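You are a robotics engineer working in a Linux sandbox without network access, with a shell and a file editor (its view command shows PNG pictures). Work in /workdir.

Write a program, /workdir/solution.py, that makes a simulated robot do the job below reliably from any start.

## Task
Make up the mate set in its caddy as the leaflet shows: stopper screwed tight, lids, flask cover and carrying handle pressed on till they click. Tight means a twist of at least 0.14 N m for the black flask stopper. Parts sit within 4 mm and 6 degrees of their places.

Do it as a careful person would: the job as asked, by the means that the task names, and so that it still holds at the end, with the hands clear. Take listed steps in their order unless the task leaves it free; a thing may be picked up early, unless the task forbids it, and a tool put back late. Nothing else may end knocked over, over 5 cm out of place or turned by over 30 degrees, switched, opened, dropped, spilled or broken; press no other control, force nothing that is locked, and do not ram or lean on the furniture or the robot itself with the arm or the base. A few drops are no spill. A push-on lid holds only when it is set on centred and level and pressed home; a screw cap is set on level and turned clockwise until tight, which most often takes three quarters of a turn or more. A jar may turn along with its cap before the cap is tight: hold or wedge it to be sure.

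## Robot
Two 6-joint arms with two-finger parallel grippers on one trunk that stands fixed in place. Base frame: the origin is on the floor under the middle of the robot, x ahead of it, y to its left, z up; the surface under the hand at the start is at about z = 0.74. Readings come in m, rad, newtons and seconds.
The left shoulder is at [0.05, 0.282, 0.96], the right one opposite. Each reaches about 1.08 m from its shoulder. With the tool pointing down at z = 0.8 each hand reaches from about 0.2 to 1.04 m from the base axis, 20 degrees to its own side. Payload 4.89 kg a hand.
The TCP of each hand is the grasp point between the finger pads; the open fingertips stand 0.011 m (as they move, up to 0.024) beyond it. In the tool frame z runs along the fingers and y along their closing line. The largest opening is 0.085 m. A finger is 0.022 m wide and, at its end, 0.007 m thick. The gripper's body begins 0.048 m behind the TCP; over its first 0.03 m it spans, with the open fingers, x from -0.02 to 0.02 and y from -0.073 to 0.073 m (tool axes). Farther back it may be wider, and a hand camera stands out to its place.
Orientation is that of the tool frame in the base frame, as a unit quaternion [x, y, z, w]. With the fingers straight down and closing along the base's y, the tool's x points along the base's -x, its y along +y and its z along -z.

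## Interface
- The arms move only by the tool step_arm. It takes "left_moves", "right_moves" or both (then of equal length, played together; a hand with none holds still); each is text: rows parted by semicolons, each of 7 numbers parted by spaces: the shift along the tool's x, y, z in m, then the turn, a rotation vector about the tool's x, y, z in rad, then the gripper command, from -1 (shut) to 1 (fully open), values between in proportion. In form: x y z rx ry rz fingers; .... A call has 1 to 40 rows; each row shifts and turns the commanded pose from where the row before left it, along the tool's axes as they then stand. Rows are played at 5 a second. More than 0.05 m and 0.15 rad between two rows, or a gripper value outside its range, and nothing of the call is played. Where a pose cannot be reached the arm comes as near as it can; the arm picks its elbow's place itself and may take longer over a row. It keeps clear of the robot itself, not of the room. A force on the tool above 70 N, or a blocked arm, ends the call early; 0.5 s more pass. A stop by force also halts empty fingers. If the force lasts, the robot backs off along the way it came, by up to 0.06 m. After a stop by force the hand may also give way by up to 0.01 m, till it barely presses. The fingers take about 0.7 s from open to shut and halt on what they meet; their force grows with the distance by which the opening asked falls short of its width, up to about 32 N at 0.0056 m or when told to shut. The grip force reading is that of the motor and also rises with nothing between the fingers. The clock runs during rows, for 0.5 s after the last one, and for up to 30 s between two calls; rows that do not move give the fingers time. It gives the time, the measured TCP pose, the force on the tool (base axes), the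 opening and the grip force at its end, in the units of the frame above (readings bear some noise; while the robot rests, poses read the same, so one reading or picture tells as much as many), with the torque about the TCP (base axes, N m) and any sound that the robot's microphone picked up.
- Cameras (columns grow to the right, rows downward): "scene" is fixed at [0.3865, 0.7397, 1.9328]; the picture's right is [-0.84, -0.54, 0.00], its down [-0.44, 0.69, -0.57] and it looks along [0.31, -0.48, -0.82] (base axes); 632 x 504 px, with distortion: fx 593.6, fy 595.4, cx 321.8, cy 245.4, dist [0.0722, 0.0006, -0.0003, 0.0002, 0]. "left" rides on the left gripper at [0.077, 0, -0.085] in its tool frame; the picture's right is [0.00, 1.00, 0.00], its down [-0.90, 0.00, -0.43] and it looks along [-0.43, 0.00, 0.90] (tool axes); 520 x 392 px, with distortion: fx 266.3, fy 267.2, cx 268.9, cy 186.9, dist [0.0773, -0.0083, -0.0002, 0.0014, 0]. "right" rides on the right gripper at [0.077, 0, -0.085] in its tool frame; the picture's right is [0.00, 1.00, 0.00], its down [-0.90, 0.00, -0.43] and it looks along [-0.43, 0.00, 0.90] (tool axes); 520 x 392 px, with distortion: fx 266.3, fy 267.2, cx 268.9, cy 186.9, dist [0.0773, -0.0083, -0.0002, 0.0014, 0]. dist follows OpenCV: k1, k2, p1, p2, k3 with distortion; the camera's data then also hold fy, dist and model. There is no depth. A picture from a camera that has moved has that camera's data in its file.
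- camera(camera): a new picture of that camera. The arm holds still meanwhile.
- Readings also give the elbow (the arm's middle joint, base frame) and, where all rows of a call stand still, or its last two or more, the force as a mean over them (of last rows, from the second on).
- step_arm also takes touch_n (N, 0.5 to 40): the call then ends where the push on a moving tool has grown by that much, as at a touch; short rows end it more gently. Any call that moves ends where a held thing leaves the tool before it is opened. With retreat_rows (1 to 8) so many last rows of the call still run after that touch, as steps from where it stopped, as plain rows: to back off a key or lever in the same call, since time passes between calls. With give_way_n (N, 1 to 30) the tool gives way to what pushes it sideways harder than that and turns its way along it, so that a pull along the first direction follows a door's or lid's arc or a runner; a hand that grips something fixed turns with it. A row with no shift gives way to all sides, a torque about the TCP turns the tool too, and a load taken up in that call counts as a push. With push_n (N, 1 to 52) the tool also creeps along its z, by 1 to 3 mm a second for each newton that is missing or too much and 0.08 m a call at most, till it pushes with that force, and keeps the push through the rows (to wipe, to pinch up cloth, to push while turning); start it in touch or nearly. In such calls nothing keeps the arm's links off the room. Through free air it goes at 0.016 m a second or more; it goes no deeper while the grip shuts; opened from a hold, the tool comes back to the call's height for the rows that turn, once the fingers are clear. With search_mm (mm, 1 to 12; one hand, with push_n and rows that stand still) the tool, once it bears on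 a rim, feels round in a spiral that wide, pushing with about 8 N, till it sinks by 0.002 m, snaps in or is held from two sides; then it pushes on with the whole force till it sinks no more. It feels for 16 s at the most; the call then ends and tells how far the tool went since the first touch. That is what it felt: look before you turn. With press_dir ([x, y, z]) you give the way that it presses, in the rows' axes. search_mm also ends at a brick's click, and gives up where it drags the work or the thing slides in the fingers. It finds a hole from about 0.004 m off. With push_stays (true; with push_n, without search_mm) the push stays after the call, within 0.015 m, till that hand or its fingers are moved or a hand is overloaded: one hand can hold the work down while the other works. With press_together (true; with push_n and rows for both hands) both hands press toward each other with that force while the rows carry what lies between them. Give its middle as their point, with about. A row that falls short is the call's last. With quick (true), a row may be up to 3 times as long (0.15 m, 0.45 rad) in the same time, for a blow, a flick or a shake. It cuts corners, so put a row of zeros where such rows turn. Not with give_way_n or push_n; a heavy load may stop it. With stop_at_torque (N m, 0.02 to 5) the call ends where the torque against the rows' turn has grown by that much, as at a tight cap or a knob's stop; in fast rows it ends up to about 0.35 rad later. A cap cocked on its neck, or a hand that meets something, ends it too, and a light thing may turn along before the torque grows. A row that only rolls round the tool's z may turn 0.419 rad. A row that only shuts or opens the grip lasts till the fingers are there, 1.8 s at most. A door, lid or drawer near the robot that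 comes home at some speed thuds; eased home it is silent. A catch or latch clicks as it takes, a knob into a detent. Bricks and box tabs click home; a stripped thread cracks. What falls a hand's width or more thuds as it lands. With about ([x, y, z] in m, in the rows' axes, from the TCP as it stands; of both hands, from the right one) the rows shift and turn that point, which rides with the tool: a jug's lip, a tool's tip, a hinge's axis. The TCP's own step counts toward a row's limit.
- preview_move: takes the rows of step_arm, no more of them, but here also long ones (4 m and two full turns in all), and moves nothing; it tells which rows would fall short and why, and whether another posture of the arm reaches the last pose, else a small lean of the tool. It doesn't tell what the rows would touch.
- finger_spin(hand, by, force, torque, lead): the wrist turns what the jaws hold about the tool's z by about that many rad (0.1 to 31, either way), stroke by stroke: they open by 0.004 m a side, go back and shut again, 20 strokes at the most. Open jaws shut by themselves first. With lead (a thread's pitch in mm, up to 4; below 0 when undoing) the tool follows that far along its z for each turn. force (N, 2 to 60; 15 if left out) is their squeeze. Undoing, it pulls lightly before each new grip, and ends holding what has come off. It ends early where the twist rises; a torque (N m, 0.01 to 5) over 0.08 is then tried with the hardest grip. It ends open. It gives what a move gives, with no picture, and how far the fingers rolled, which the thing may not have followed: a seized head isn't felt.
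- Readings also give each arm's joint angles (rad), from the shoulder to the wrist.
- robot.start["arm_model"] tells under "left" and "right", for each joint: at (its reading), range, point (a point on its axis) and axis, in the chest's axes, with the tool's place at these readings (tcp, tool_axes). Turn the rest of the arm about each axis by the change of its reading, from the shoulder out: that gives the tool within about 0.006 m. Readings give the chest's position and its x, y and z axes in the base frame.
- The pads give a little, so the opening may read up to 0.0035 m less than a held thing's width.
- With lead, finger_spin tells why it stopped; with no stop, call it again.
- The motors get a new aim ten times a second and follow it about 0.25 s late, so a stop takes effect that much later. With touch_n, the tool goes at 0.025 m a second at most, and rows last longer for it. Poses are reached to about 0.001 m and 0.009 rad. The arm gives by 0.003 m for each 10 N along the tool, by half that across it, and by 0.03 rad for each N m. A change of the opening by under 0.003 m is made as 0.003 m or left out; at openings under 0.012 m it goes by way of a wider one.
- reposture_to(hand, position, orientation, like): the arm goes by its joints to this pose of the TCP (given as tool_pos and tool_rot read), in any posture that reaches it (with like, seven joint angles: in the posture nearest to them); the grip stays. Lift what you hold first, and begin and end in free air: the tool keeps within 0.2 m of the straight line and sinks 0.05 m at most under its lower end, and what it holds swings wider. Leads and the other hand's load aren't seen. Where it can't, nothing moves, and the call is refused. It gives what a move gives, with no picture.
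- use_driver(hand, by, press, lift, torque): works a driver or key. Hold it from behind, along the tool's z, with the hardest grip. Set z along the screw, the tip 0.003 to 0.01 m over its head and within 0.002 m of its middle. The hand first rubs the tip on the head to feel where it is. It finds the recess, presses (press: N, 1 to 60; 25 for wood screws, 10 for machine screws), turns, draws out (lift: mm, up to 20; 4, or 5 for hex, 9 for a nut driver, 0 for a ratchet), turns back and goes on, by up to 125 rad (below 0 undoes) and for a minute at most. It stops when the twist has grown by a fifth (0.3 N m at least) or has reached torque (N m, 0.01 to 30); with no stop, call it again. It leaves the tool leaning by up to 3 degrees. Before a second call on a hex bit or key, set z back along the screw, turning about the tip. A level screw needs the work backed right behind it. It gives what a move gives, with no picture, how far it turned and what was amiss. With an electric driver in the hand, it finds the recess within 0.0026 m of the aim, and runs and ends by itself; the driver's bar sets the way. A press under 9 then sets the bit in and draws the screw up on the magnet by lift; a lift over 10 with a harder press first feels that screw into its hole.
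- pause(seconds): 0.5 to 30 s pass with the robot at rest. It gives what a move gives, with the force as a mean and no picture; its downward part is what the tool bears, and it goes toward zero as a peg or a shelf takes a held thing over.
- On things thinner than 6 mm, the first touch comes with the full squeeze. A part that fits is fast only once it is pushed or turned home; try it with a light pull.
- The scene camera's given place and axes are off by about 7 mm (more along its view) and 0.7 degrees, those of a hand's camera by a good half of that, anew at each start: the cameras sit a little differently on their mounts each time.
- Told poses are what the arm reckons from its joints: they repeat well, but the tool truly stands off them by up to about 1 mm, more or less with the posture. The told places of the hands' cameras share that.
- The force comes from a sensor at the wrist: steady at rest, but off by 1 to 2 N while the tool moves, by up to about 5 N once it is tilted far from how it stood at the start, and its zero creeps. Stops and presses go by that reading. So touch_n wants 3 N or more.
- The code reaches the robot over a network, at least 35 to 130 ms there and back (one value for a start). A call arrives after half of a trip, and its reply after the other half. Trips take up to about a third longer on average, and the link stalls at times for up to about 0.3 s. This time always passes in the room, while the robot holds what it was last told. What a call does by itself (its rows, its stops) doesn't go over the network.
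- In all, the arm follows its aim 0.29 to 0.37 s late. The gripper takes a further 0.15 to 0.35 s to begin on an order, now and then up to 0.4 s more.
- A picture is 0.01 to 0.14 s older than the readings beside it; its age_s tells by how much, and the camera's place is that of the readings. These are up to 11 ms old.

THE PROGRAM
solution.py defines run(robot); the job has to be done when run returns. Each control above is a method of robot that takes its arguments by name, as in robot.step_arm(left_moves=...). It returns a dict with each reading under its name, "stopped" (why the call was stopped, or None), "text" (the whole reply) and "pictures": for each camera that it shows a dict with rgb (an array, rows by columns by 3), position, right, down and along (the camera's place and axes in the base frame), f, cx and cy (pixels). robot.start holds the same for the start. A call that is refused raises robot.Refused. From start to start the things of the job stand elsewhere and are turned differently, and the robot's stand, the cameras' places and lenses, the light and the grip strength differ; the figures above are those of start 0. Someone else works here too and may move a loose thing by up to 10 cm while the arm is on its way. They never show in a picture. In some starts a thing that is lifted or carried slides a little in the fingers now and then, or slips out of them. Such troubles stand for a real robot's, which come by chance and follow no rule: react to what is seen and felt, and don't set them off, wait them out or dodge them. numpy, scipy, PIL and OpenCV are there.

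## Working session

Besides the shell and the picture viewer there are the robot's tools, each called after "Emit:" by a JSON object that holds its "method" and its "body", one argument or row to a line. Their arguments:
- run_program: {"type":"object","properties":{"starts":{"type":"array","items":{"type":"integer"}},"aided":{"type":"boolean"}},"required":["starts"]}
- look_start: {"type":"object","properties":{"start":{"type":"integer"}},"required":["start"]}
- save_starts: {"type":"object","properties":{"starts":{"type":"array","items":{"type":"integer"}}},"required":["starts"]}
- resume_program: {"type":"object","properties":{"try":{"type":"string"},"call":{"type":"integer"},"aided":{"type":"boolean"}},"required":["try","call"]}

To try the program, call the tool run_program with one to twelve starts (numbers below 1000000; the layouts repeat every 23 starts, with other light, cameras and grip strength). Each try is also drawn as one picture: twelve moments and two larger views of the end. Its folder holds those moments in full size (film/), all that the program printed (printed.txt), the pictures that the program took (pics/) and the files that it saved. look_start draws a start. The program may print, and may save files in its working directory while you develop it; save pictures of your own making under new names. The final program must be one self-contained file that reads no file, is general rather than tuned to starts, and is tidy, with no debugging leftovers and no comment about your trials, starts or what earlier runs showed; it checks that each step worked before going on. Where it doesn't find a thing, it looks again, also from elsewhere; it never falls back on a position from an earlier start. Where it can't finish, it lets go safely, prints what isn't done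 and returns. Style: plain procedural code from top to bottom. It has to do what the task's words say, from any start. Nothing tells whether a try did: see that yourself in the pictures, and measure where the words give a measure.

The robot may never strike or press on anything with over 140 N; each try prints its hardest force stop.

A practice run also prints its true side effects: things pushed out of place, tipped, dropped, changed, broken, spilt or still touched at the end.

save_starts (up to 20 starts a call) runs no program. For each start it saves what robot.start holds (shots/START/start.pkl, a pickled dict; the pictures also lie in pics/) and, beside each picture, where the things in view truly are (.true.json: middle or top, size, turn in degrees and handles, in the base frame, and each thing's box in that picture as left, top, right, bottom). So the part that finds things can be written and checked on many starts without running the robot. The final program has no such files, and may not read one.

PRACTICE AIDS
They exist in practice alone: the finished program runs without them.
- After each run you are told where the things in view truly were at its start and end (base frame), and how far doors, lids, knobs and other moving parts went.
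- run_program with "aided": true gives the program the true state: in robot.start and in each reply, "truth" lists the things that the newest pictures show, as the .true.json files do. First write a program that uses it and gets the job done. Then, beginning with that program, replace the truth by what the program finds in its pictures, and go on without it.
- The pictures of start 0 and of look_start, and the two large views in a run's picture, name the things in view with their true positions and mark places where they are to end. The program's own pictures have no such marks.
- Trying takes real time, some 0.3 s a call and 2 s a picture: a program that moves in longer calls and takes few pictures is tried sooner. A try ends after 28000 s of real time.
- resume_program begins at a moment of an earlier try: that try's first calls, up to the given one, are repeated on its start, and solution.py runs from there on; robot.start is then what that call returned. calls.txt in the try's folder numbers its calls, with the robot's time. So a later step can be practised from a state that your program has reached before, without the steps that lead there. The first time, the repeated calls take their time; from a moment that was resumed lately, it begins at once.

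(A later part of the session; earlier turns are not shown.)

```bash
cd /workdir/dev; cat p9_job.py
```

```text
# ---------------------------------------------------------------- handling

PECKS = [(0, 0), (0, 1), (0, -1), (1.3, 0), (-1.3, 0), (1.4, 1.8), (-1.4, -1.8), (1.4, -1.8), (-1.4, 1.8), (2.8, 0), (-2.8, 0),
         (0, 3), (0, -3)]


def let_go(robot, hand, opening):
    """Opens the fingers and draws them back."""
    arm = arms[hand]
    if arm['held']:
        world[arm['held']], arm['held'] = arm['at'] @ arm['hold'], None
    set_fingers(robot, hand, opening)
    glide(robot, hand, arm['at'] @ pose(-Z * STANDOFF), 0.02)


def feel_ground(robot, hand, width):
    """Feels for the ground with the open fingers, and stands so that they will just clear it when shut to that width."""
    arm = arms[hand]
    start, advance = arm['at'], fingertip(width) - fingertip(arm['width'])
    touched = glide(robot, hand, start @ pose(Z * (advance + 0.006)), 0.002, touch_n=4)
    log('ground', bool(touched), (difference(start, arm['at'])[2] - advance) * 1000)  # DEV
    glide(robot, hand, arm['at'] @ pose(-Z * (advance + 0.0006)) if touched else start)


def close_on(robot, hand, name, tool, width, opening):
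    """Comes to a grip (a tool pose in the thing's axes), looking on the way, and shuts the fingers there."""
    arm = arms[hand]
    set_fingers(robot, hand, opening)
    travel(robot, hand, world[name] @ tool @ pose(-Z * STANDOFF))
    views = [look(robot, hand)]
    expect(name, views)
    glide(robot, hand, world[name] @ tool @ pose(-Z * (STANDOFF - 0.01)))
    if not glide(robot, hand, world[name] @ tool, touch_n=6) and confirm(name, views + [look(robot, hand)]):
        tips = apply(arm['at'], gripper_balls(width)[gripper_balls(width)[:, 3] == 0, :3])
        if name in RACKS and (tips[:, 2] - ground(tips)).min() < 0.005:
            feel_ground(robot, hand, width)
        set_fingers(robot, hand, 0)
        log('width', arm['width'] * 1000, width * 1000)  # DEV
        if abs(arm['width'] - width) < (0.0015 if name in DIVIDERS else 0.004):
            return
    let_go(robot, hand, opening)
    raise Trouble('the fingers did not get hold of the %s' % name)


def take(robot, plan):
    """Grips a thing as planned and lifts it."""
    hand, name = plan['hand'], plan['name']
    arm = arms[hand]
    dev_plan(plan)  # DEV
    park(robot, other(hand))
    failed_grips.append((name, plan['grip']))
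    close_on(robot, hand, name, plan['take'], plan['width'], plan['opening'])
    off = difference(world.pop(name) @ plan['take'], arm['at'])
    log('grip off', off * 1000)  # DEV
    arm.update(held=name, hold=inverse(plan['grip'] @ nudge(off * [1, 0, 1, 0, 1, 0])), span=plan['width'])
    dev_arm_drop(name)  # DEV
    glide(robot, hand, pose(Z * LIFT) @ arm['at'], 0.02)
    confirm_load(hand, [look(robot, hand)])
    failed_grips.pop()
    lost.pop(name, None)


def stance_at(hand, goal):
    """The twin of the goal at which the held thing is best left, and the opening with which to leave it; or None."""
    arm = arms[hand]
    _, room, tool, opening = best_stance(hand, arm['held'], goal, inverse(arm['hold']), arm['span'])
    return (tool @ arm['hold'], opening) if room > -0.001 else None


def above(hand, seat):
    """How high the held thing stands over its seat."""
    return (arms[hand]['at'] @ arms[hand]['hold'])[2, 3] - seat[2, 3]


def review_load(robot, hand):
    """Looks whether the held thing has moved in the fingers; a doubtful look changes nothing."""
    with contextlib.suppress(Trouble):
        confirm_load(hand, [look(robot, hand)])


def put_aside(robot, hand, goals=()):
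    """Sets the held thing down on the table: at one of the goals, at another resting place, or else just as it hangs."""
    arm, name = arms[hand], arms[hand]['held']
    park(robot, other(hand))
    now = arm['at'] @ arm['hold']
    for goal in [*goals, *resting_poses(name, now), *free_poses(name, pose(axes=now[:3, :3]), now[:3, 3], 6)]:
        goal, opening = stance_at(hand, goal) or (None, None)
        if opening and route(hand, pose(Z * 0.03) @ goal @ inverse(arm['hold'])):
            break
    else:
        raise Trouble('there is no place to set the %s down' % name)
    travel(robot, hand, pose(Z * 0.03) @ goal @ inverse(arm['hold']))
    review_load(robot, hand)
    glide(robot, hand, pose(Z * 0.025) @ goal @ inverse(arm['hold']))
    glide(robot, hand, pose(-Z * 0.008) @ goal @ inverse(arm['hold']), 0.003, touch_n=5)
    log('down', above(hand, goal) * 1000)  # DEV
    let_go(robot, hand, opening)
    world[name] = pose(-Z * headroom(name, goal).min()) @ goal
    if not confirm(name, [look(robot, hand)]):
        inspect(robot, name)


def rake(robot, name):
    """Shoves a thing with the shut fingertips to where it has more room; tells whether there was a way to do that."""
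    way, hand, start = plan_raking(name) or (None, None, None)
    log('rake', name, way, hand, start if start is None else start[:3, 2:].T * 1000)  # DEV
    if not hand:
        return False
    arm, before = arms[hand], apply(world[name], MODELS[name]['centre'])
    park(robot, other(hand))
    set_fingers(robot, hand, 0)
    travel(robot, hand, start @ pose(-Z * STANDOFF))
    confirm(name, [look(robot, hand)])
    shift = apply(world[name], MODELS[name]['centre']) - before
    glide(robot, hand, pose(way * (way @ shift)) @ start, touch_n=4)
    glide(robot, hand, pose(way * RAKE) @ arm['at'], 0.002, touch_n=15)
    glide(robot, hand, pose(-way * 0.003) @ arm['at'] @ pose(-Z * STANDOFF), 0.01)
    world[name], lost[name] = pose(way * RAKE) @ world[name], before + way * RAKE
    failed_grips.clear()
    return True


def vantage(hand, hover, seat, host):
    """A tool pose near hover from which the camera sees most of the host round the seat, past the load."""
    shifts = [compass(a) * out + Z * up for up in (0, 0.03, 0.07) for out in (0.035, 0.06) for a in circle(8)]
    tools = np.array([pose(shift) @ hover for shift in shifts if seat[0, 3] + shift[0] > table_edge() + 0.045])
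    gaps, merits = clearance(hand, tools, arms[hand]['width'], load_of(hand)), []
    for T, gap in zip(tools, gaps):
        view = taken_from(arms[hand]['view'], T)
        points = edge_marks(view, MODELS[host], world[host], {**world, **view['loads']})[0]
        near = np.exp(-0.5 * (np.linalg.norm(points - seat[:3, 3], axis=1) / 0.06) ** 2)
        merits.append((near / np.linalg.norm(points - camera_of(view)[:3, 3], axis=1)).sum() * np.clip(gap / 0.012, -1, 1))
    return tools[np.argmax(merits)]


def press(robot, hand, force, rows=5):
    down = (arms[hand]['at'][:3, :3].T @ -Z).tolist()
    play(robot, hand, [np.zeros(6)] * rows, push_n=force, press_dir=down)


def feel_in(robot, hand, seat):
    """Lowers the held part onto its seat and pecks round where it meets a rim.

    If it does not go in, or meets nothing where its seat should be, it is raised again.
    """
    arm, name = arms[hand], arms[hand]['held']
    entry, caught = np.array(STEPS[name][2:4]) * MM
    height = entry + 0.003
    for x, y in PECKS:
        aim = seat @ pose([x * MM, y * MM, 0]) @ inverse(arm['hold'])
        glide(robot, hand, pose(Z * (height + 0.003)) @ aim)
        glide(robot, hand, pose(-Z * 0.005) @ aim, 0.003, touch_n=5)
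        if above(hand, seat) > caught and x == y == 0:
            review_load(robot, hand)
        height = above(hand, seat)
        log('touch', (x, y), height * 1000, difference(seat, arm['at'] @ arm['hold']) * 1000)  # DEV
        if height < -0.004:
            break
        if height < caught:
            return
    glide(robot, hand, pose(Z * (entry + 0.02 - height)) @ arm['at'], 0.02)
    raise Trouble('the %s does not go in' % name)


def line_up(robot, hand, seat, watched):
    """Carries the held part over its seat, looks at both, and returns the seat as it truly stands.

    If watched, the other hand does the looking. It also does where the hand cannot see the foot of its load.
    """
    arm, name = arms[hand], arms[hand]['held']
    host, entry = STEPS[name][0], STEPS[name][2] * MM
    local, hover = inverse(world[host]) @ seat, pose(Z * (entry + 0.02)) @ seat @ inverse(arm['hold'])
    watched = watched or name == 'handle' or angle(hover[:3, 2], -Z) > 1.2
    watched = watched or DEV.get('watch')  # DEV
    park(robot, other(hand))
    travel(robot, hand, hover if watched else vantage(hand, hover, seat, host))
    if watched:
        rim = apply(world[host], MODELS[host]['edges'][::2, :3])
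        rim = rim[np.linalg.norm(rim - apply(seat, Z * entry), axis=1) < 0.06]
        views = look_round(robot, other(hand), np.vstack([apply(arm['at'], load_of(hand)), rim]), world)
    else:
        views = [look(robot, hand)]
    confirm_load(hand, views)
    if host != 'caddy':
        confirm('caddy', views)
    expect(host, views)
    seat = world[host] @ local
    park(robot, other(hand))
    travel(robot, hand, pose(Z * (entry + 0.02)) @ seat @ inverse(arm['hold']))
    if not watched:
        glide(robot, hand, pose(Z * (entry + 0.012)) @ seat @ inverse(arm['hold']))
        confirm_load(hand, [look(robot, hand)])
    dev_truth_host(host)  # DEV
    return seat


def insert(robot, hand, watched):
    """Feels the held part in, presses it home, lets go and looks again."""
    arm, name = arms[hand], arms[hand]['held']
    host, at, _, _, _, forces = STEPS[name]
    seat, opening = stance_at(hand, seat_of(name)) or (None, None)
    if seat is None:
        raise Trouble('the %s cannot be put in as it is held' % name)
    seat = line_up(robot, hand, seat, watched)
    arm['clicked'] = False
    feel_in(robot, hand, seat)
    for force in forces:
        if not arm['clicked']:
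            press(robot, hand, force)
            log('pressed', force, above(hand, seat) * 1000)  # DEV
    if arm['clicked'] if name in CLICKING else name in SNUG and abs(above(hand, seat)) < 0.0022:
        done.add(name)
    let_go(robot, hand, opening)
    world[name], packed[name] = seat, (host, pose(np.array(at) * MM))
    if name != 'stopper':
        check_seated(name, look(robot, hand))


def true_up(robot, top, vessel):
    """Where a vessel stands off the middle of its cell, lifts it a little by its top part and sets it there."""
    for _ in range(2):
        shift = (seat_of(vessel) - world[top])[:3, 3] * [1, 1, 0]
        log('off centre', shift[:2] * 1000)  # DEV
        plan = np.linalg.norm(shift) > 0.0022 and plan_move(top, world[top], [world[top]], 30)
        if not plan:
            return
        hand = plan['hand']
        park(robot, other(hand))
        close_on(robot, hand, top, plan['take'], plan['width'], plan['opening'])
        goal = pose(shift) @ world[top] @ plan['take']
        glide(robot, hand, pose(Z * 0.004) @ arms[hand]['at'], 0.002)
        glide(robot, hand, pose(Z * 0.004) @ goal, 0.002)
        glide(robot, hand, goal, 0.002, touch_n=6)
        let_go(robot, hand, plan['opening'])
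        world[top] = pose(shift) @ world[top]
        check_seated(top, look(robot, hand))


def press_from_above(robot, name):
    """Presses a part with the tips of the shut fingers, till it clicks or is level with its seat."""
    top = facing(Z * (MODELS[name]['hull'][:, 2].max() + 0.012 + fingertip(0)), 0)
    stances = {hand: best_stance(hand, name, levelled(name, world[name]), top, 0) for hand in HANDS}
    hand = max(HANDS, key=lambda hand: stances[hand][0])
    arm, (_, room, tool, _) = arms[hand], stances[hand]
    if room < 0.002:
        raise Trouble('there is no way to press on the %s' % name)
    park(robot, other(hand))
    set_fingers(robot, hand, 0)
    travel(robot, hand, pose(Z * 0.03) @ tool)
    arm['clicked'] = False
    glide(robot, hand, pose(-Z * 0.02) @ tool, 0.005, touch_n=5)
    press(robot, hand, 32, 10)
    height = arm['at'][2, 3] - tool[2, 3] + 0.012
    log('pressed from above', height * 1000)  # DEV
    if arm['clicked'] or name in SNUG and height < 0.003:
        done.add(name)
    glide(robot, hand, pose(Z * STANDOFF) @ arm['at'], 0.02)
    set_fingers(robot, hand, WIDEST)
    check_seated(name, look(robot, hand))
    if name not in done:
        raise Trouble('the %s does not go home' % name)


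def turn_stopper(robot, hand, top, span):
    """Turns the stopper in strokes of that span from the pose top, till it is snug, and then on in small steps.

    From stroke to stroke the hand yields to what pushes it sideways, and so finds the stopper's axis.
    """
    arm, snug = arms[hand], False
    for _ in range(int(20 / span) + 3):
        set_fingers(robot, hand, 0)
        if abs(arm['width'] - 0.04) > 0.004:
            del packed['stopper']
            raise Trouble('the fingers did not get hold of the stopper')
        if snug:
            for _ in range(12):
                play(robot, hand, [np.r_[0, 0, 0, 0, 0, 0.07]] + [np.zeros(6)] * 2)
                log('twist', arm['twist'] * 100)  # DEV
                if arm['twist'] > 2.5 * TIGHT:
                    break
            if arm['twist'] > 1.5 * TIGHT:
                return
        rolls = [] if snug else [np.r_[0, 0, 0, 0, 0, span / 30]] * 30
        snug = bool(rolls and play(robot, hand, rolls, push_n=5, stop_at_torque=TIGHT)['stopped']) or arm['twist'] > TIGHT
        top = pose(arm['force'] * [0.2 * MM, 0.2 * MM, 0]) @ top
        set_fingers(robot, hand, 0.056)
        play(robot, hand, steps_along(sweep(hand, arm['at'], top, 0.047)))
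    raise Trouble('the stopper does not get tight')


def screw_tight(robot):
    """One hand holds the flask while the other screws the stopper in."""
    helper, tool, stroke = plan_screwing()
    worker, flask = other(helper), world['flask']
    log('screw', helper, tool[:3, 3] * 1000, tool[:3, 2] * 100, len(stroke))  # DEV
    park(robot, worker)
    close_on(robot, helper, 'flask', inverse(flask) @ tool, 0.0552, 0.075)
    world['flask'] = flask
    try:
        set_fingers(robot, worker, 0.056)
        travel(robot, worker, stroke[0] @ pose(-Z * STANDOFF))
        expect('flask', [look(robot, worker)])
        dev_truth_host('flask')  # DEV
        top = pose((world['flask'] - flask)[:3, 3] * [1, 1, 0]) @ stroke[0]
        glide(robot, worker, top @ pose(-Z * 0.03))
        if glide(robot, worker, top, touch_n=6):
            del packed['stopper']
            raise Trouble('the fingers met something at the stopper')
        turn_stopper(robot, worker, top, (len(stroke) - 1) * np.pi / 12)
        packed['stopper'] = ('flask', pose(Z * 0.129))
        world['stopper'] = world['flask'] @ packed['stopper'][1]
    finally:
        let_go(robot, worker, 0.056)
        look(robot, worker)  # DEV
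        dev_twist()  # DEV
        park(robot, worker)
        let_go(robot, helper, 0.075)


# ---------------------------------------------------------------- the job

TIGHT = 0.14
CLICKING = (*CAPS, 'handle')
SNUG = (*DIVIDERS, *POURERS)
TOPS = {'mate': 'mate', 'red lid': 'red tin', 'green lid': 'green tin', 'cover': 'flask'}
STEPS = {   # part: what it goes on and where; heights over that at which it enters and is surely in (mm); steepest grip; pushes
    'divider 1': ('caddy', (-68, 0, 8), 38, 30, 30, [14]),
    'divider 2': ('caddy', (0, 0, 8), 38, 30, 30, [14]),
    'divider 3': ('caddy', (68, 0, 8), 38, 30, 30, [14]),
    'green tin': ('caddy', (-34, 0, 8), 66, 6, 60, [6]),
    'red tin': ('caddy', (34, 0, 8), 66, 6, 60, [6]),
    'mate': ('caddy', (102, 0, 8), 66, 6, 60, [6]),
    'flask': ('caddy', (-102, 0, 8), 66, 6, 60, [6]),
    'stopper': ('flask', (0, 0, 134.5), 8, 3, 30, []),
    'pourer 1': ('green tin', (0, 0, 69), 7, 4, 20, [18]),
    'pourer 2': ('red tin', (0, 0, 69), 7, 4, 20, [18]),
    'red lid': ('red tin', (0, 0, 64.5), 31, 6, 20, [12, 18, 24]),
    'green lid': ('green tin', (0, 0, 64.5), 31, 6, 20, [12, 18, 24]),
    'cover': ('flask', (0, 0, 126), 31, 6, 20, [12, 18, 24]),
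    'straw': ('caddy', (-68, -50, 6), 50, 15, 40, [5]),
    'brush': ('caddy', (68, -50, 6), 50, 15, 40, [5]),
    'handle': ('caddy', (0, 0, 18), 28, 20, 20, [12, 18, 24])}


def holder(name):
    return next((hand for hand in HANDS if arms[hand]['held'] == name), None)


def seat_of(name):
    return world[STEPS[name][0]] @ pose(np.array(STEPS[name][1]) * MM)


def seated(name):
    """Whether a part rests at its seat, as far as can be seen."""
    if name not in world:
        return False
    shift = apply(world[name], MODELS[name]['centre']) - apply(seat_of(name), MODELS[name]['centre'])
    return np.hypot(*shift[:2]) < (0.009 if name in SLENDER else 0.0055) and abs(shift[2]) < 0.008 and angle(world[name][:3, 2], Z) < 0.2


def check_seated(name, view):
    confirm('caddy', [view])
    if not confirm(name, [view]) or not seated(name):
        if name not in done:
            del packed[name]
        raise Trouble('the %s does not sit in its place' % name)


def undone():
    return [name for name in ('caddy', *STEPS) if name not in done]


def fetch(robot, name, mishaps):
    """Takes a part so that it can be put in; if need be, first clears a neighbour away, shoves it or changes its attitude."""
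    been = []
    for _ in range(7):
        world[name] = levelled(name, world[name])
        tilted = angle(world[name][:3, 2], Z) > (0.1 if name in RACKS else 0.001)
        if tilted or name in lost or name not in RACKS and (mishaps or name == 'stopper'):
            inspect(robot, name)
        been.append(world[name])
        plan = plan_fetch(name, been) or plan_clearing(name, functools.partial(plan_fetch, been=been))
        awkward = name in lost and sum(known == name for known, _ in failed_grips) > 2
        if (awkward or not plan) and rake(robot, name):
            continue
        if not plan:
            failed_grips.clear()
            break
        take(robot, plan)
        if 'direct' in plan:
            return
        put_aside(robot, plan['hand'], [plan['goal']])
    raise Trouble('there is no way to grip the %s' % name)


def make_room(robot):
    """While the caddy is still empty, brings in what would be out of reach behind it later."""
    for name in boxed_in():
        plan = plan_aside(name) or plan_clearing(name, plan_aside)
        if plan:
            take(robot, plan)
            put_aside(robot, plan['hand'], [plan['goal']])


def place_caddy(robot, mishaps):
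    """Sets the caddy where both hands can work on it."""
    if not holder('caddy'):
        fetch(robot, 'caddy', mishaps)
    put_aside(robot, holder('caddy'))


def pack(robot, name, mishaps):
    """Puts one part in its place and makes it fast. One that will not go home is set on anew."""
    if holder(name) and (mishaps % 2 == 0 and name not in RACKS or not stance_at(holder(name), seat_of(name))):
        put_aside(robot, holder(name))
    if not packed and not holder(name):
        make_room(robot)
    if not seated(name) or name in packed and name != 'stopper' and mishaps in (2, 4):
        packed.pop(name, None)
        if not holder(name):
            fetch(robot, name, mishaps)
        insert(robot, holder(name), mishaps % 2 == 1 or mishaps > 0 and name in RACKS)
    packed.setdefault(name, (STEPS[name][0], pose(np.array(STEPS[name][1]) * MM)))
    if name == 'stopper':
        screw_tight(robot)
    elif name in CLICKING + SNUG and name not in done:
        press_from_above(robot, name)
    done.add(name)
    if name in TOPS:
        true_up(robot, name, TOPS[name])
    dev_truth(name)  # DEV


def recover(robot, number):
    """After a mishap: feels whether the loads are still there, and looks at the whole table again."""
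    for hand in HANDS:
        name, arms[hand]['held'] = arms[hand]['held'], None
        if name:
            set_fingers(robot, hand, 0)
            arms[hand]['held'] = name if arms[hand]['width'] > 0.003 else None
            lost[name] = apply(arms[hand]['at'] @ arms[hand]['hold'], MODELS[name]['centre'])
        glide(robot, hand, raised(hand, arms[hand]['at'], min(arms[hand]['at'][2, 3] + 0.05, 1.1)), 0.02)
    look_again(robot, number)


def work(robot):
    """Takes the steps in their order. After a mishap it looks round and tries again; at the end it looks round once more."""
    mishaps, shaken, checked = collections.Counter(), False, False
    while True:
        name = (undone() + ['set'])[0]
        if name == 'set' and checked:
            return
        try:
            if shaken or name == 'set':
                recover(robot, mishaps[name] // 2 + (name in missing() and mishaps[name] == 0))
                shaken, checked = False, name == 'set'
                continue
            dev_checkpoint(name)  # DEV
            for hand in HANDS:
                if arms[hand]['held'] not in (None, name):
                    put_aside(robot, hand)
            if name in missing():
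                inspect(robot, name)
            if name == 'caddy':
                place_caddy(robot, mishaps[name])
            else:
                pack(robot, name, mishaps[name])
            done.add(name)
        except (Trouble, robot.Refused) as trouble:
            log('TROUBLE', trouble)  # DEV
            mishaps[name], shaken = mishaps[name] + 1, True
            dev_give_up(name, mishaps[name], trouble)  # DEV
            if mishaps[name] > 8:
                raise Trouble(trouble)


def run(robot):
    for hand, side in zip(HANDS, BOTH):
        arms[hand] = dict(side=side, base=np.array(robot.start['chest position']) + [0.06, 0.42 * side, 0], grip=1.0,
                          offset=np.zeros(3), held=None, hold=None, clicked=False, camera=CAMERA, white=np.full(3, 160.0))
    note_readings(robot.start, HANDS)
    learn_room(robot)
    finish(robot)


def finish(robot):
    try:
        work(robot)
    except Trouble as trouble:
        print('Stopped: %s.' % trouble)
    for hand in HANDS:
        with contextlib.suppress(Trouble, robot.Refused):
            if arms[hand]['held']:
                put_aside(robot, hand)
            park(robot, hand)
    print('Not done: %s.' % ', '.join(undone()) if undone() else 'The set is made up.')
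```

```bash
cd /workdir/dev; cat p4_arm.py; cat x82.py; ls ../runs/034_start156/*.pkl; grep -nE "^(====|TROUBLE|plan|rest|down|DROP|rake)" ../runs/034_start156/log.txt | sed -n 60,130p | cut -c1-220
```

```text
# ---------------------------------------------------------------- the arms: what they reach and what they would touch

UPPER_ARM, FOREARM, SIDESTEP, WRIST, HAND = 0.425, 0.392, 0.134, 0.1, 0.242
LOWEST = np.array([-2.9, -1.6, 0.22, -1.1, 0.45, -2.92])
HIGHEST = np.array([2.9, 1.9, 2.7, 4.7, 2.7, 2.92])
WIDEST = 0.085
CAMERA = pose([0.077, 0, -0.085]) @ turn(-Y * 0.445) @ turn(Z * np.pi / 2)
HANDS = ('left', 'right')

arms = {}       # hand: its pose, opening, forces, camera mount and what it holds
world = {}      # name: pose of every thing that is known to rest somewhere
lost = {}       # name: where a part was when it slipped or went missing


def other(hand):
    return HANDS[hand == 'left']


def dot(a, b):
    return (a * b).sum(-1)


def facing(at, yaw, lean=0.0):
    """The tool pose with the fingers down, leaning the way that the camera looks."""
    return pose(at) @ turn(Z * yaw) @ turn(Y * (np.pi - lean))


def arm_plane(bearing):
    ahead = np.stack([np.cos(bearing), np.sin(bearing), np.zeros_like(bearing)], -1)
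    return ahead, np.cross(Z, ahead)


def joints(hand, poses):
    """The joint angles for a stack of tool poses."""
    side, along = arms[hand]['side'], poses[..., :3, 2]
    wrist = poses[..., :3, 3] - along * HAND - arms[hand]['base']
    out = np.maximum(np.hypot(wrist[..., 0], wrist[..., 1]), SIDESTEP)
    bearing = np.arctan2(wrist[..., 1], wrist[..., 0]) + side * np.arcsin(SIDESTEP / out)
    ahead, left = arm_plane(bearing)
    link = np.cross(along, left)
    link /= np.linalg.norm(link, axis=-1, keepdims=True) + 1e-12
    u, v = dot(wrist - link * WRIST, ahead), (wrist - link * WRIST)[..., 2]
    elbow = np.arccos(np.clip((u * u + v * v - UPPER_ARM ** 2 - FOREARM ** 2) / (2 * UPPER_ARM * FOREARM), -1, 1))
    shoulder = np.arctan2(u, v) - np.arctan2(FOREARM * np.sin(elbow), UPPER_ARM + FOREARM * np.cos(elbow))
    pitch = shoulder + elbow + np.arctan2(link[..., 2], dot(link, ahead))
    yaw = np.arccos(np.clip(-side * dot(along, left), -1, 1))
    roll = -side * np.arctan2(dot(poses[..., :3, 1], link), -dot(poses[..., :3, 0], link))
    return np.stack([-side * bearing, shoulder, elbow, pitch, yaw, roll], -1)


def reaches(hand, poses, slack=0):
    """Whether the arm takes those poses within its joints' ranges, with its wrist clear of the robot's body."""
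    q = joints(hand, poses)
    out = UPPER_ARM * np.sin(q[..., 1]) + FOREARM * np.sin(q[..., 1] + q[..., 2])
    folded = (q[..., 4] > 2.5 + slack) & (q[..., 3] > 1.8)
    return ((q > LOWEST - slack) & (q < HIGHEST + slack)).all(-1) & (out > 0.215 - 0.1 * slack) & ~folded


def skeleton(hand, q):
    """For a stack of joint angles: the corners of the arm from the shoulder to the wrist, and the tool poses."""
    side, base = arms[hand]['side'], arms[hand]['base']
    ahead, left = arm_plane(-side * q[:, 0])
    shoulder, elbow, pitch, yaw, roll = (q[:, k, None] for k in range(1, 6))
    inward = -side * left * SIDESTEP
    bend = base + UPPER_ARM * (np.sin(shoulder) * ahead + np.cos(shoulder) * Z)
    end = bend + FOREARM * (np.sin(shoulder + elbow) * ahead + np.cos(shoulder + elbow) * Z)
    link = np.cos(pitch - shoulder - elbow) * ahead + np.sin(pitch - shoulder - elbow) * Z
    wrist = end + inward + link * WRIST
    along = np.sin(yaw) * np.cross(left, link) - side * np.cos(yaw) * left
    x = -np.cos(roll) * link + side * np.sin(roll) * np.cross(along, link)
    poses = np.tile(np.eye(4), (len(q), 1, 1))
    poses[:, :3] = np.stack([x, np.cross(along, x), along, wrist + along * HAND], -1)
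    corners = [base + inward, bend + inward, bend, end, end + inward * 0.05, end + inward - link * 0.025, wrist,
               wrist - along * 0.025, wrist + along * 0.09]
    return np.stack(corners, 1), poses


def fingertip(width):
    """How far the fingertips stand beyond the TCP."""
    return np.sqrt(0.0575 ** 2 - (width / 2 - 0.0057) ** 2) - 0.033


def gripper_balls(width):
    """Balls (x, y, z, radius) that cover the gripper and its camera."""
    tip, half = fingertip(width) / MM, width / 2 / MM
    finger = [(x, half + 3.5, tip - z, 3.5) for x in (-7.5, -2.5, 2.5, 7.5) for z in (3.5, 9, 15)]
    finger += [(x, half + y, tip, 0) for x in (-11, 11) for y in (0, 7)]
    finger += [(x, half + 7, tip - z, 7) for x in (-6, 6) for z in (16, 24, 32, 40)]
    for x in (-9, 9):
        finger += [(x, half + y, tip - 49, 12) for y in (9, 20)]
        finger += [(x, 13 + (half - 5.5) * k, -77 + (tip + 33) * k, 11) for k in (0.3, 0.65)]
        finger += [(x, 62 + (half - 37) * k, -88 + (tip + 37) * k, 14) for k in (0, 0.35, 0.7)]
    finger += [(x, 24, -84, 21) for x in (-12, 12)]
    finger += [(-45, 7, -z, 15.5) for z in (93, 113)]
    body = [(0, 0, -z, 43) for z in (106, 125, 145)] + [(83, 0, -97, 26), (52, 0, -118, 20)]
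    return np.vstack([finger, np.array(finger) * [1, -1, 1, 1], body]) * MM


def arm_balls(hand, poses, width, load):
    """Middles (pose, ball, 3) and radii of the balls that cover an arm, its gripper and the points of its load."""
    corners = skeleton(hand, joints(hand, poses))[0]
    links = [corners[:, k, None] + (corners[:, k + 1] - corners[:, k])[:, None] * np.linspace(0, 1, count)[:, None]
             for k, count in enumerate((8, 3, 13, 1, 6, 5, 1, 5))]
    balls = gripper_balls(width)
    if load is not None:
        balls = np.vstack([balls, np.c_[load, np.zeros(len(load))]])
    middles = np.concatenate(links + [balls[:, :3] @ poses[:, :3, :3].transpose(0, 2, 1) + poses[:, None, :3, 3]], 1)
    return middles, np.r_[np.full(11, 0.07), np.full(14, 0.065), np.full(17, 0.042), balls[:, 3]]


def load_of(hand):
    """Points on what the hand holds, in the tool's axes."""
    arm = arms[hand]
    return apply(arm['hold'], MODELS[arm['held']]['hull'][::3]) if arm['held'] else None


def gap_to_things(middles, radii, things):
    """The least distance, up to 0.04 m, of each set of balls from the things (name: pose)."""
    points, sizes = middles.reshape(-1, 3), np.tile(radii, len(middles))
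    gaps = np.full(len(points), 0.04)
    for name, T in things.items():
        m = MODELS[name]
        low, high = apply(T, m['hull']).min(0) - 0.04, apply(T, m['hull']).max(0) + 0.04
        near = np.flatnonzero((points[:, 2] - sizes < high[2]) & (points[:, 1] + sizes > low[1]))
        near = near[((points[near] + sizes[near, None] > low) & (points[near] - sizes[near, None] < high)).all(1)]
        if len(near):
            gaps[near] = np.minimum(gaps[near], distance(m, apply(inverse(T), points[near])) - sizes[near])
    return gaps.reshape(len(middles), -1).min(1)


def gap_to_arm(middles, radii, hand, at, width):
    """The least distance, up to 0.06 m, of each set of balls from an arm whose tool stands at that pose.

    The upper arms are given a wider berth.
    """
    gaps = np.full(len(middles), 0.06)
    theirs, sizes = arm_balls(hand, at[None], width, load_of(hand))
    radii, sizes = (values + 0.025 * (values >= 0.07) for values in (radii, sizes))
    for middle, size in zip(theirs[0], sizes):
        if size > 0.006 and np.abs(middles[..., 1] - middle[1]).min() < 0.2:
            gaps = np.minimum(gaps, (np.linalg.norm(middles - middle, axis=2) - radii - size).min(1))
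    return gaps


def clearance(hand, poses, width, load=None, things=None, slack=0):
    """The least distance of the arm from the things, or from the room and the other arm; -1 where it cannot reach."""
    gaps = np.full(len(poses), -1.0)
    within = np.flatnonzero(reaches(hand, poses, slack))
    if len(within):
        middles, radii = arm_balls(hand, poses[within], width, load)
        gaps[within] = gap_to_things(middles, radii, world if things is None else things)
        if things is None:
            partner = arms[other(hand)]
            apart = gap_to_arm(middles, radii, other(hand), partner['at'], partner['width'])
            gaps[within] = np.minimum(gaps[within], apart - 0.01)
    return gaps


# ---------------------------------------------------------------- moving

def note_readings(reply, hands):
    for hand in hands:
        arm = arms[hand]
        arm['told'] = pose(reply[hand + '_tool_pos'], Rotation.from_quat(reply[hand + '_tool_rot']).as_matrix())
        arm['at'] = pose(arm['offset']) @ arm['told']
        arm['width'] = min(reply[hand + '_gripper_width'], WIDEST)
        arm['force'], arm['twist'] = np.array(reply[hand + '_force']), reply[hand + '_moment'][2]
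        arm['clicked'] = arm['clicked'] or any(sound in str(reply.get('heard')) for sound in ('snap', 'click'))
    return reply


def play(robot, hand, steps, **options):
    """Plays steps (shift and turn in the tool's axes) with the fingers as they were last told.

    Where the arm followed, its pose is reckoned from the steps, so that the noise of the readings does not add up.
    """
    arm = arms[hand]
    for first in range(0, len(steps), 40):
        rows, aim = steps[first:first + 40], functools.reduce(np.matmul, map(nudge, steps[first:first + 40]), arm['at'])
        text = '; '.join(' '.join('%.6f' % v for v in [*row, arm['grip']]) for row in rows)
        reply = note_readings(robot.step_arm(**{hand + '_moves': text}, **options), [hand])
        if arm['held'] and (arm['width'] < 0.003 or 'left the tool' in str(reply['stopped'])):
            raise Trouble('the %s slipped out of the fingers' % arm['held'])
        if reply['stopped']:
            break
        if 'push_n' not in options and (np.abs(difference(aim, arm['at'])) < [0.002] * 3 + [0.02] * 3).all():
            arm['at'] = aim
    return reply


def steps_along(poses):
    return [difference(A, B) for A, B in zip(poses, poses[1:])]


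def straight(A, B, step=0.04):
    """Poses on the straight way from A to B."""
    six = difference(A, B)
    count = int(max(np.linalg.norm(six[:3]) / step, np.linalg.norm(six[3:]) / 0.12)) + 1
    return np.array([A @ nudge(six * k) for k in np.linspace(0, 1, count + 1)])


def sweep(hand, A, B, step):
    """Poses on the way from A to B on which every joint turns evenly."""
    first, last = joints(hand, np.array([A, B]))
    for count in range(1, 200):
        poses = skeleton(hand, np.linspace(first, last, count + 1))[1]
        shifts = np.linalg.norm(np.diff(poses[:, :3, 3], axis=0), axis=1)
        turns = np.arccos(np.clip(((poses[1:, :3, :3] * poses[:-1, :3, :3]).sum((1, 2)) - 1) / 2, -1, 1))
        if shifts.max() < step and turns.max() < step * 3:
            break
    return poses


def raised(hand, T, height):
    """The pose straight above T, drawn in towards the shoulder where the arm is too short for that."""
    T = pose(Z * max(height - T[2, 3], 0)) @ T
    inward = unit((arms[hand]['base'] - T[:3, 3]) * [1, 1, 0])
    for _ in range(30):
        if joints(hand, T)[2] < LOWEST[2]:
            T = pose(inward * 0.01) @ T
    return T


def route(hand, goal, margin=0.02):
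    """The corners of the lowest free way to the goal: up, across and down; and whether it is narrow. Or None.

    An empty hand that has far to go passes over the tallest of the loose things, wherever they may stand by now.
    """
    start, load = arms[hand]['at'], load_of(hand)
    gaps = functools.partial(clearance, hand, width=arms[hand]['width'], load=load, slack=0.045)
    ends = np.minimum(gaps(np.array([start, goal])) - 0.002, margin)
    aloft = 0.94 if load is None and np.linalg.norm((goal - start)[:2, 3]) > 0.05 else 0
    for needed in (margin, 0.008, 0):
        for height in np.arange(max(min(start[2, 3], goal[2, 3]), aloft), 1.3, 0.03):
            up, down = raised(hand, start, height), raised(hand, goal, height)
            legs = (straight(start, up, 0.01), sweep(hand, up, down, 0.02), straight(down, goal, 0.01))
            if all(gaps(legs[k]).min() >= least for k, least in ((1, needed), (0, min(ends[0], needed)), (2, min(ends[1], needed)))):
                return start, up, down, goal, min(needed, *ends) < 0.008


def travel(robot, hand, goal):
    """Goes to the goal round everything that is known."""
    corners = route(hand, goal)
    if not corners:
        raise Trouble('there is no free way for the %s hand' % hand)
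    start, up, down, goal, narrow = corners
    step = 0.035 if arms[hand]['held'] else 0.047
    rise, rests = (0.02, 2) if narrow else (step, 1)
    way = np.concatenate([straight(start, up, rise), [up] * rests, sweep(hand, up, down, step), [down] * rests,
                          straight(down, goal, rise), [goal]])
    reply = play(robot, hand, steps_along(way))
    if reply['stopped'] or np.linalg.norm(arms[hand]['at'][:3, 3] - goal[:3, 3]) > 0.01:
        raise Trouble('the %s hand did not arrive: %s' % (hand, reply['stopped']))


def glide(robot, hand, goal, step=0.03, **options):
    """Goes straight to the goal; tells why it stopped short, if it did."""
    return play(robot, hand, steps_along(straight(arms[hand]['at'], goal, step)), **options)['stopped']


def set_fingers(robot, hand, width):
    arms[hand]['grip'] = float(np.clip(2 * width / WIDEST - 1, -1, 1))
    play(robot, hand, [np.zeros(6)] * 2)
exec(open('/workdir/dev/lab.py').read())
S=pickle.load(open('/workdir/runs/030_start126/state_542.pkl','rb')); restore(S); name='handle'
t0=time.time(); start=world[name]; print(apply(start,MODELS[name]['centre'])*1000, plan_direct(name,start))
for T in resting_poses(name,start):
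    p=plan_move(name,start,[T],150); d=plan_direct(name,T)
    print(apply(T,Z*0.204)*1000,(T[:3,2]*100),'move',p and (p['hand'],p['width'],np.array(p['room'])*1000),'direct',bool(d),'%.0f'%(time.time()-t0),flush=True)
../runs/034_start156/state_1081.pkl
../runs/034_start156/state_1131.pkl
../runs/034_start156/state_119.pkl
../runs/034_start156/state_1204.pkl
../runs/034_start156/state_1402.pkl
../runs/034_start156/state_147.pkl
../runs/034_start156/state_1477.pkl
../runs/034_start156/state_174.pkl
../runs/034_start156/state_195.pkl
../runs/034_start156/state_215.pkl
../runs/034_start156/state_281.pkl
../runs/034_start156/state_301.pkl
../runs/034_start156/state_32.pkl
../runs/034_start156/state_321.pkl
../runs/034_start156/state_349.pkl
../runs/034_start156/state_378.pkl
../runs/034_start156/state_416.pkl
../runs/034_start156/state_459.pkl
../runs/034_start156/state_48.pkl
../runs/034_start156/state_669.pkl
../runs/034_start156/state_69.pkl
../runs/034_start156/state_874.pkl
../runs/034_start156/state_92.pkl
../runs/034_start156/tape.pkl
840:plan straw right pitch 95 lean 5/9 roll 40/41 open 31/14 room 3.8/3.5 to [ 802.4 -338.3  757.3]
855:down -1.9
863:plan straw right pitch 90 lean 4/0 roll 39/-34 open 31/31 room 3.3/5.3 to [ 802.4 -166.7  757.3]
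878:down -1.4
881:TROUBLE there is no way to grip the straw
936:==== straw call 874 t 2108
942:plan straw right pitch 95 lean 5/5 roll -35/5 open 31/31 room 3.5/4.9 to [ 895.  -215.   757.2]
957:down -2.0
965:plan straw right pitch 95 lean 5/5 roll 3/1 open 31/31 room 3.3/3.2 to [ 865.  -275.   757.2]
982:down -1.8
990:plan straw right pitch 95 lean 7/5 roll 4/1 open 14/31 room 2.9/2.8 to [ 925.  -275.   757.2]
1005:down -1.9
1013:plan straw right pitch 95 lean 4/5 roll 2/41 open 31/31 room 4.0/5.2 to [ 922.4 -308.3  757.2]
1028:down -1.9
1036:plan straw right pitch 95 lean 3/5 roll 41/42 open 31/31 room 4.2/5.2 to [ 862.4 -293.3  757.2]
1051:down -2.1
1059:plan straw right pitch 95 lean 3/5 roll 43/40 open 31/31 room 4.1/5.4 to [ 802.4 -323.3  757.2]
1074:down -2.9
1082:plan straw right pitch 95 lean 3/5 roll 40/90 open 31/31 room 4.4/5.4 to [ 745.1 -335.   757.2]
1097:down -1.2
1100:TROUBLE there is no way to grip the straw
1156:==== straw call 1081 t 2666
1162:plan straw right pitch 95 lean 3/9 roll 91/4 open 31/14 room 4.4/3.5 to [ 895.  -275.   757.7]
1173:TROUBLE the straw slipped out of the fingers
1228:==== straw call 1131 t 2802
1234:plan straw right pitch 95 lean 4/9 roll 91/4 open 31/14 room 4.3/3.5 to [ 895.  -275.   757.4]
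1249:down -1.7
1257:plan straw right pitch 95 lean 5/9 roll 2/8 open 31/14 room 3.6/3.5 to [ 925.  -215.   757.4]
1268:TROUBLE the straw slipped out of the fingers
1322:==== straw call 1204 t 3020
1328:plan straw right pitch 105 lean 15/15 roll 7/5 open 14/31 room 2.0/4.6 to [ 925.  -215.   757.3]
1343:down -0.8
1351:plan straw right pitch 105 lean 13/15 roll 5/6 open 31/31 room 3.6/4.7 to [ 865.  -200.   757.3]
1366:down -2.0
1374:plan straw right pitch 105 lean 14/15 roll 4/39 open 31/31 room 3.4/4.7 to [ 922.4 -293.3  757.3]
1389:down -1.3
1397:plan straw right pitch 95 lean 3/5 roll -138/-138 open 31/31 room 4.2/5.3 to [ 862.4 -293.3  757.3]
1415:down -8.0
1423:plan straw right pitch 95 lean 3/6 roll -137/-138 open 31/31 room 4.2/4.7 to [ 802.4 -278.3  757.3]
1438:down -5.8
1446:plan straw left pitch 85 lean 7/5 roll -5/-33 open 31/31 room 2.3/3.9 to [907.4 126.7 746.6]
1461:down -0.8
1469:plan straw left pitch 90 lean 2/4 roll 147/132 open 31/31 room 4.0/4.9 to [847.4 351.7 757. ]
1478:TROUBLE the fingers did not get hold of the straw
1533:==== straw call 1402 t 3528
1539:plan straw left pitch 90 lean 2/15 roll 147/-150 open 31/14 room 4.0/1.1 to [ 865.  -200.   757.4]
1554:down -8.0
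1562:plan straw left pitch 90 lean 2/15 roll 147/-150 open 31/14 room 4.0/1.1 to [ 865.  -200.   757.4]
1571:TROUBLE the fingers did not get hold of the straw
1627:==== straw call 1477 t 3729
1633:plan straw left pitch 85 lean 8/12 roll -35/32 open 31/14 room 1.8/1.4 to [ 865.  -215.   757.4]
1648:down -2.0
1656:plan straw right pitch 105 lean 13/15 roll 5/5 open 31/31 room 3.9/4.8 to [ 925.  -215.   757.4]
1671:down -1.7
1679:plan straw right pitch 105 lean 13/15 roll 5/3 open 31/31 room 3.7/4.1 to [ 925.  -275.   757.4]
1690:TROUBLE the straw slipped out of the fingers
```

```bash
cd /workdir/dev; cat p3_parts.py; cat p1_geom.py | sed -n 1,88p
```

```text
# ---------------------------------------------------------------- the set and its surroundings

DIVIDERS = ('divider 1', 'divider 2', 'divider 3')
POURERS = ('pourer 1', 'pourer 2')
CAPS = ('red lid', 'green lid', 'cover')
SLENDER = ('straw', 'brush')
WIRY = ('straw', 'handle', 'bar')


def caddy_model():
    slots = (-68, 0, 68)
    walls = [box((-140.6, 140.6), (31 * s, 40 * s), (0, 46), 'brown') for s in BOTH]
    walls += [box((133 * s, 140.6 * s), (-40, 40), (0, 46), 'brown') for s in BOTH]
    tubes = [drum(3, 56, 10.6, 'dark', 'b', x=68 * s, y=-50) for s in BOTH]
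    tubes += [drum(15, 46, 7.8, 'steel', 'b', x=147.8 * s) for s in BOTH]
    edges = [cage((-140.6, 140.6), (-39.8, 39.8), (0, 46)), frame((-133, 133), (-31, 31), 46)]
    edges += [ring([68 * s, -50, 56], 9.1) for s in BOTH] + [ring([147.8 * s, 0, 46], 5.6) for s in BOTH]
    edges += [line([x + 4.5 * k, 31.5 * s, 46], [x + 4.5 * k, 34.5 * s, 46], 1.5) for x in slots for k in BOTH for s in BOTH]
    return model(tubes, walls + [box((-133, 133), (-31, 31), (0, 8), 'brown')], edges, kind='caddy', size=0.04)


def left_board_model():
    stands = [drum(0, 38, 11.5, 'pine', 'b', x=110, y=y) for y in (20, 80)] + [drum(0, 16, 17.2, 'pine', 'b', x=-90)]
    cleats = [box((x + 3.5 * s, x + 8.7 * s), (-89.5, -60.5), (0, 17), 'pine') for x in (10, 55, 100) for s in BOTH]
    return model(stands, [box((-139.6, 139.6), (-124.6, 124.6), (-11, 0), 'pine')] + cleats,
                 [frame((-139.6, 139.6), (-124.6, 124.6), 0)], kind='board', size=0.12)


def right_board_model():
    stands = [drum(0, 27, 8.8, 'pine', 'b', x=148 * s, y=-100) for s in BOTH]
    return model(stands, [box((-159.6, 159.6), (-119.7, 119.7), (-11, 0), 'pine')],
                 [frame((-159.6, 159.6), (-119.7, 119.7), 0)], kind='board', size=0.12)


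def handle_model(sides):
    """The handle's bar, with a leg on each of those sides."""
    rods = [rod([148 * s, 0, 0], [148 * s, 0, 190.5], 3.9, 'steel', 'a') for s in sides]
    rods += [rod([148 * s, 0, 190.5], [134.5 * s, 0, 204], 3.9, 'steel') for s in sides]
    rods += [rod([134.5 * s, 0, 204], [50 * s, 0, 204], 3.9, 'steel') for s in BOTH]
    rods += [rod([46 * s, 0, 204], [50 * s, 0, 204], 7.3, 'brown', 'b') for s in BOTH]
    return model(rods + [rod([-46, 0, 204], [46, 0, 204], 9.9, 'brown')], kind='arch', size=0.01, colour='brown')


def tin_model(colour):
    return model([drum(0, 64.5, 27.6, colour, caps='a'), drum(64.5, 76, 25, 'steel', 'b')],
                 edges=[ring([0, 0, 76], 22.7)], kind='round', size=0.027, colour=colour)


def cap_model(radius, height, top, colour):
    return model([drum(0, height - 1.5, radius, colour, 'a', bore=radius - 2.6), drum(height - 1.5, height, top, colour, 'b', 'b')],
                 kind='round', size=0.02, colour=colour)


MODELS = {
    'table': model(boxes=[box((-8, 830), (-800, 600), (-50, 0))],
                   edges=[line([0, -500, 0], [0, 575, 0], 10), line([0, 575, 0], [300, 575, 0], 10)]),
    'unseen': model(boxes=[box((0, 830), (-1000, 1000), (0, 260))]),
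    'tub and wall': model(boxes=[box((105, 465), (-800, -530), (0, 116)), box((-400, 830), (-900, -825), (0, 900)),
                                 box((535, 830), (-900, -765), (0, 900))]),
    'chain': model(boxes=[box((535, 830), (545, 575), (0, 900))]),
    'leaflet': model(boxes=[box((0, 2), (-210, 210), (0, 305), 'white'), box((2, 40), (-208, 208), (25, 295), 'white')],
                     edges=[cage((0, 0.1), (-210, 210), (5.5, 305), 10)], kind='leaflet', size=0.1, colour='white'),
    'left board': dict(left_board_model(), colour='pine'),
    'right board': dict(right_board_model(), colour='pine'),
    'caddy': dict(caddy_model(), colour='brown'),
    'flask': model([drum(0, 128, 27.6, 'blue', caps='a'), drum(128, 142, 24.2, 'steel', 'b')],
                   edges=[ring([0, 0, 142], 15.7)], kind='round', size=0.027, colour='blue'),
    'green tin': tin_model('green'),
    'red tin': tin_model('red'),
    'mate': model([drum(0, 66, 27.6, 'brown', 'a', 'a'), drum(66, 80, 28.2, 'steel')],
                  edges=[ring([0, 0, 80], 23.7)], kind='round', size=0.027, colour='brown'),
    'stopper': model([drum(0, 13.3, 12.9, 'black', 'a', 'a'), drum(13.3, 26.7, 19.9, 'black', caps='a'),
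                      drum(26.7, 29, 18.4, 'black', 'b', 'b')], kind='round', size=0.014, colour='black'),
    'green lid': cap_model(28.4, 36, 28.3, 'green'),
    'red lid': cap_model(28.4, 36, 28.3, 'red'),
    'cover': cap_model(27.6, 40, 26.6, 'steel'),
    'straw': model([drum(0, 6, 4.5, 'steel', 'a'), drum(6, 37, 6.6, 'steel', 'b'), drum(37, 150, 3.3, 'steel', 'b'),
                    drum(96, 112, 4.5, 'steel')], kind='round', size=0.005, colour='steel'),
    'brush': model([drum(0, 40, 6.7, 'white'), drum(40, 66, 1.4, 'steel', ''), drum(66, 124.5, 5.9, 'yellow')],
                   kind='round', size=0.005, colour='yellow'),
    'handle': handle_model(BOTH),
    'bar': handle_model(()),
}
MODELS.update(dict.fromkeys(DIVIDERS, model(
    boxes=[box((-3, 3), (-34.3, 34.3), (0, 66), 'brown')], edges=[cage((-3, 3), (-34.3, 34.3), (0, 66))],
    kind='plate', size=0.01, colour='brown')))
MODELS.update(dict.fromkeys(POURERS, model(
    [drum(0, 8, 20.2, 'white', 'a', bore=17.3), drum(8, 10.3, 24.4, 'white', 'b', 'b'), drum(10.3, 26, 8.8, 'white', 'b')],
    edges=[ring([0, 0, 8], 5.7), ring([0, 0, 26.3], 5.7)], kind='round', size=0.014, colour='white')))
"""Makes up the mate set in its caddy, in the order of the leaflet.

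Every thing is a model of cylinders and boxes. The models are fitted to the edges in the hand cameras' pictures, and
the same models keep the arms clear of the room. Each step is looked at afterwards and done again if it did not hold.
"""
import collections
import contextlib
import functools
import itertools

import cv2
import numpy as np
from scipy.optimize import linprog
from scipy.spatial import cKDTree
from scipy.spatial.transform import Rotation

MM = 0.001
X, Y, Z = np.eye(3)
STILL = np.eye(4)
BOTH = (1, -1)


class Trouble(Exception):
    """A step did not go as planned."""


# ---------------------------------------------------------------- poses (4 x 4 matrices)

def unit(v):
    return np.asarray(v, float) / np.linalg.norm(v)


def pose(at=(0, 0, 0), axes=None):
    T = STILL.copy()
    T[:3, 3] = at
    if axes is not None:
        T[:3, :3] = axes
    return T


def turn(vector):
    return pose(axes=cv2.Rodrigues(np.asarray(vector, float))[0])


def inverse(T):
    return np.linalg.inv(T)


def apply(T, points):
    return np.asarray(points) @ T[:3, :3].T + T[:3, 3]


def nudge(six):
    return pose(six[:3]) @ turn(six[3:])


def difference(A, B):
    """The shift and turn, in the axes of A, that lead from A to B."""
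    D = inverse(A) @ B
    return np.r_[D[:3, 3], Rotation.from_matrix(D[:3, :3]).as_rotvec()]


def angle(a, b):
    return np.arccos(np.clip(np.dot(a, b), -1, 1))


def swing(a, b):
    """The shortest turn that takes direction a to direction b."""
    across = np.cross(a, b)
    if np.linalg.norm(across) < 1e-9:
        across = np.cross(a, X if abs(a[0]) < 0.9 else Y)
    return turn(unit(across) * angle(a, b))


def heading(T):
    return np.arctan2(T[1, 0], T[0, 0])


def flat(x, y, z, yaw):
    return pose([x, y, z]) @ turn(Z * yaw)


def compass(yaw):
    return np.array([np.cos(yaw), np.sin(yaw), 0.0])


def circle(count):
    return np.arange(count) * 2 * np.pi / count
```

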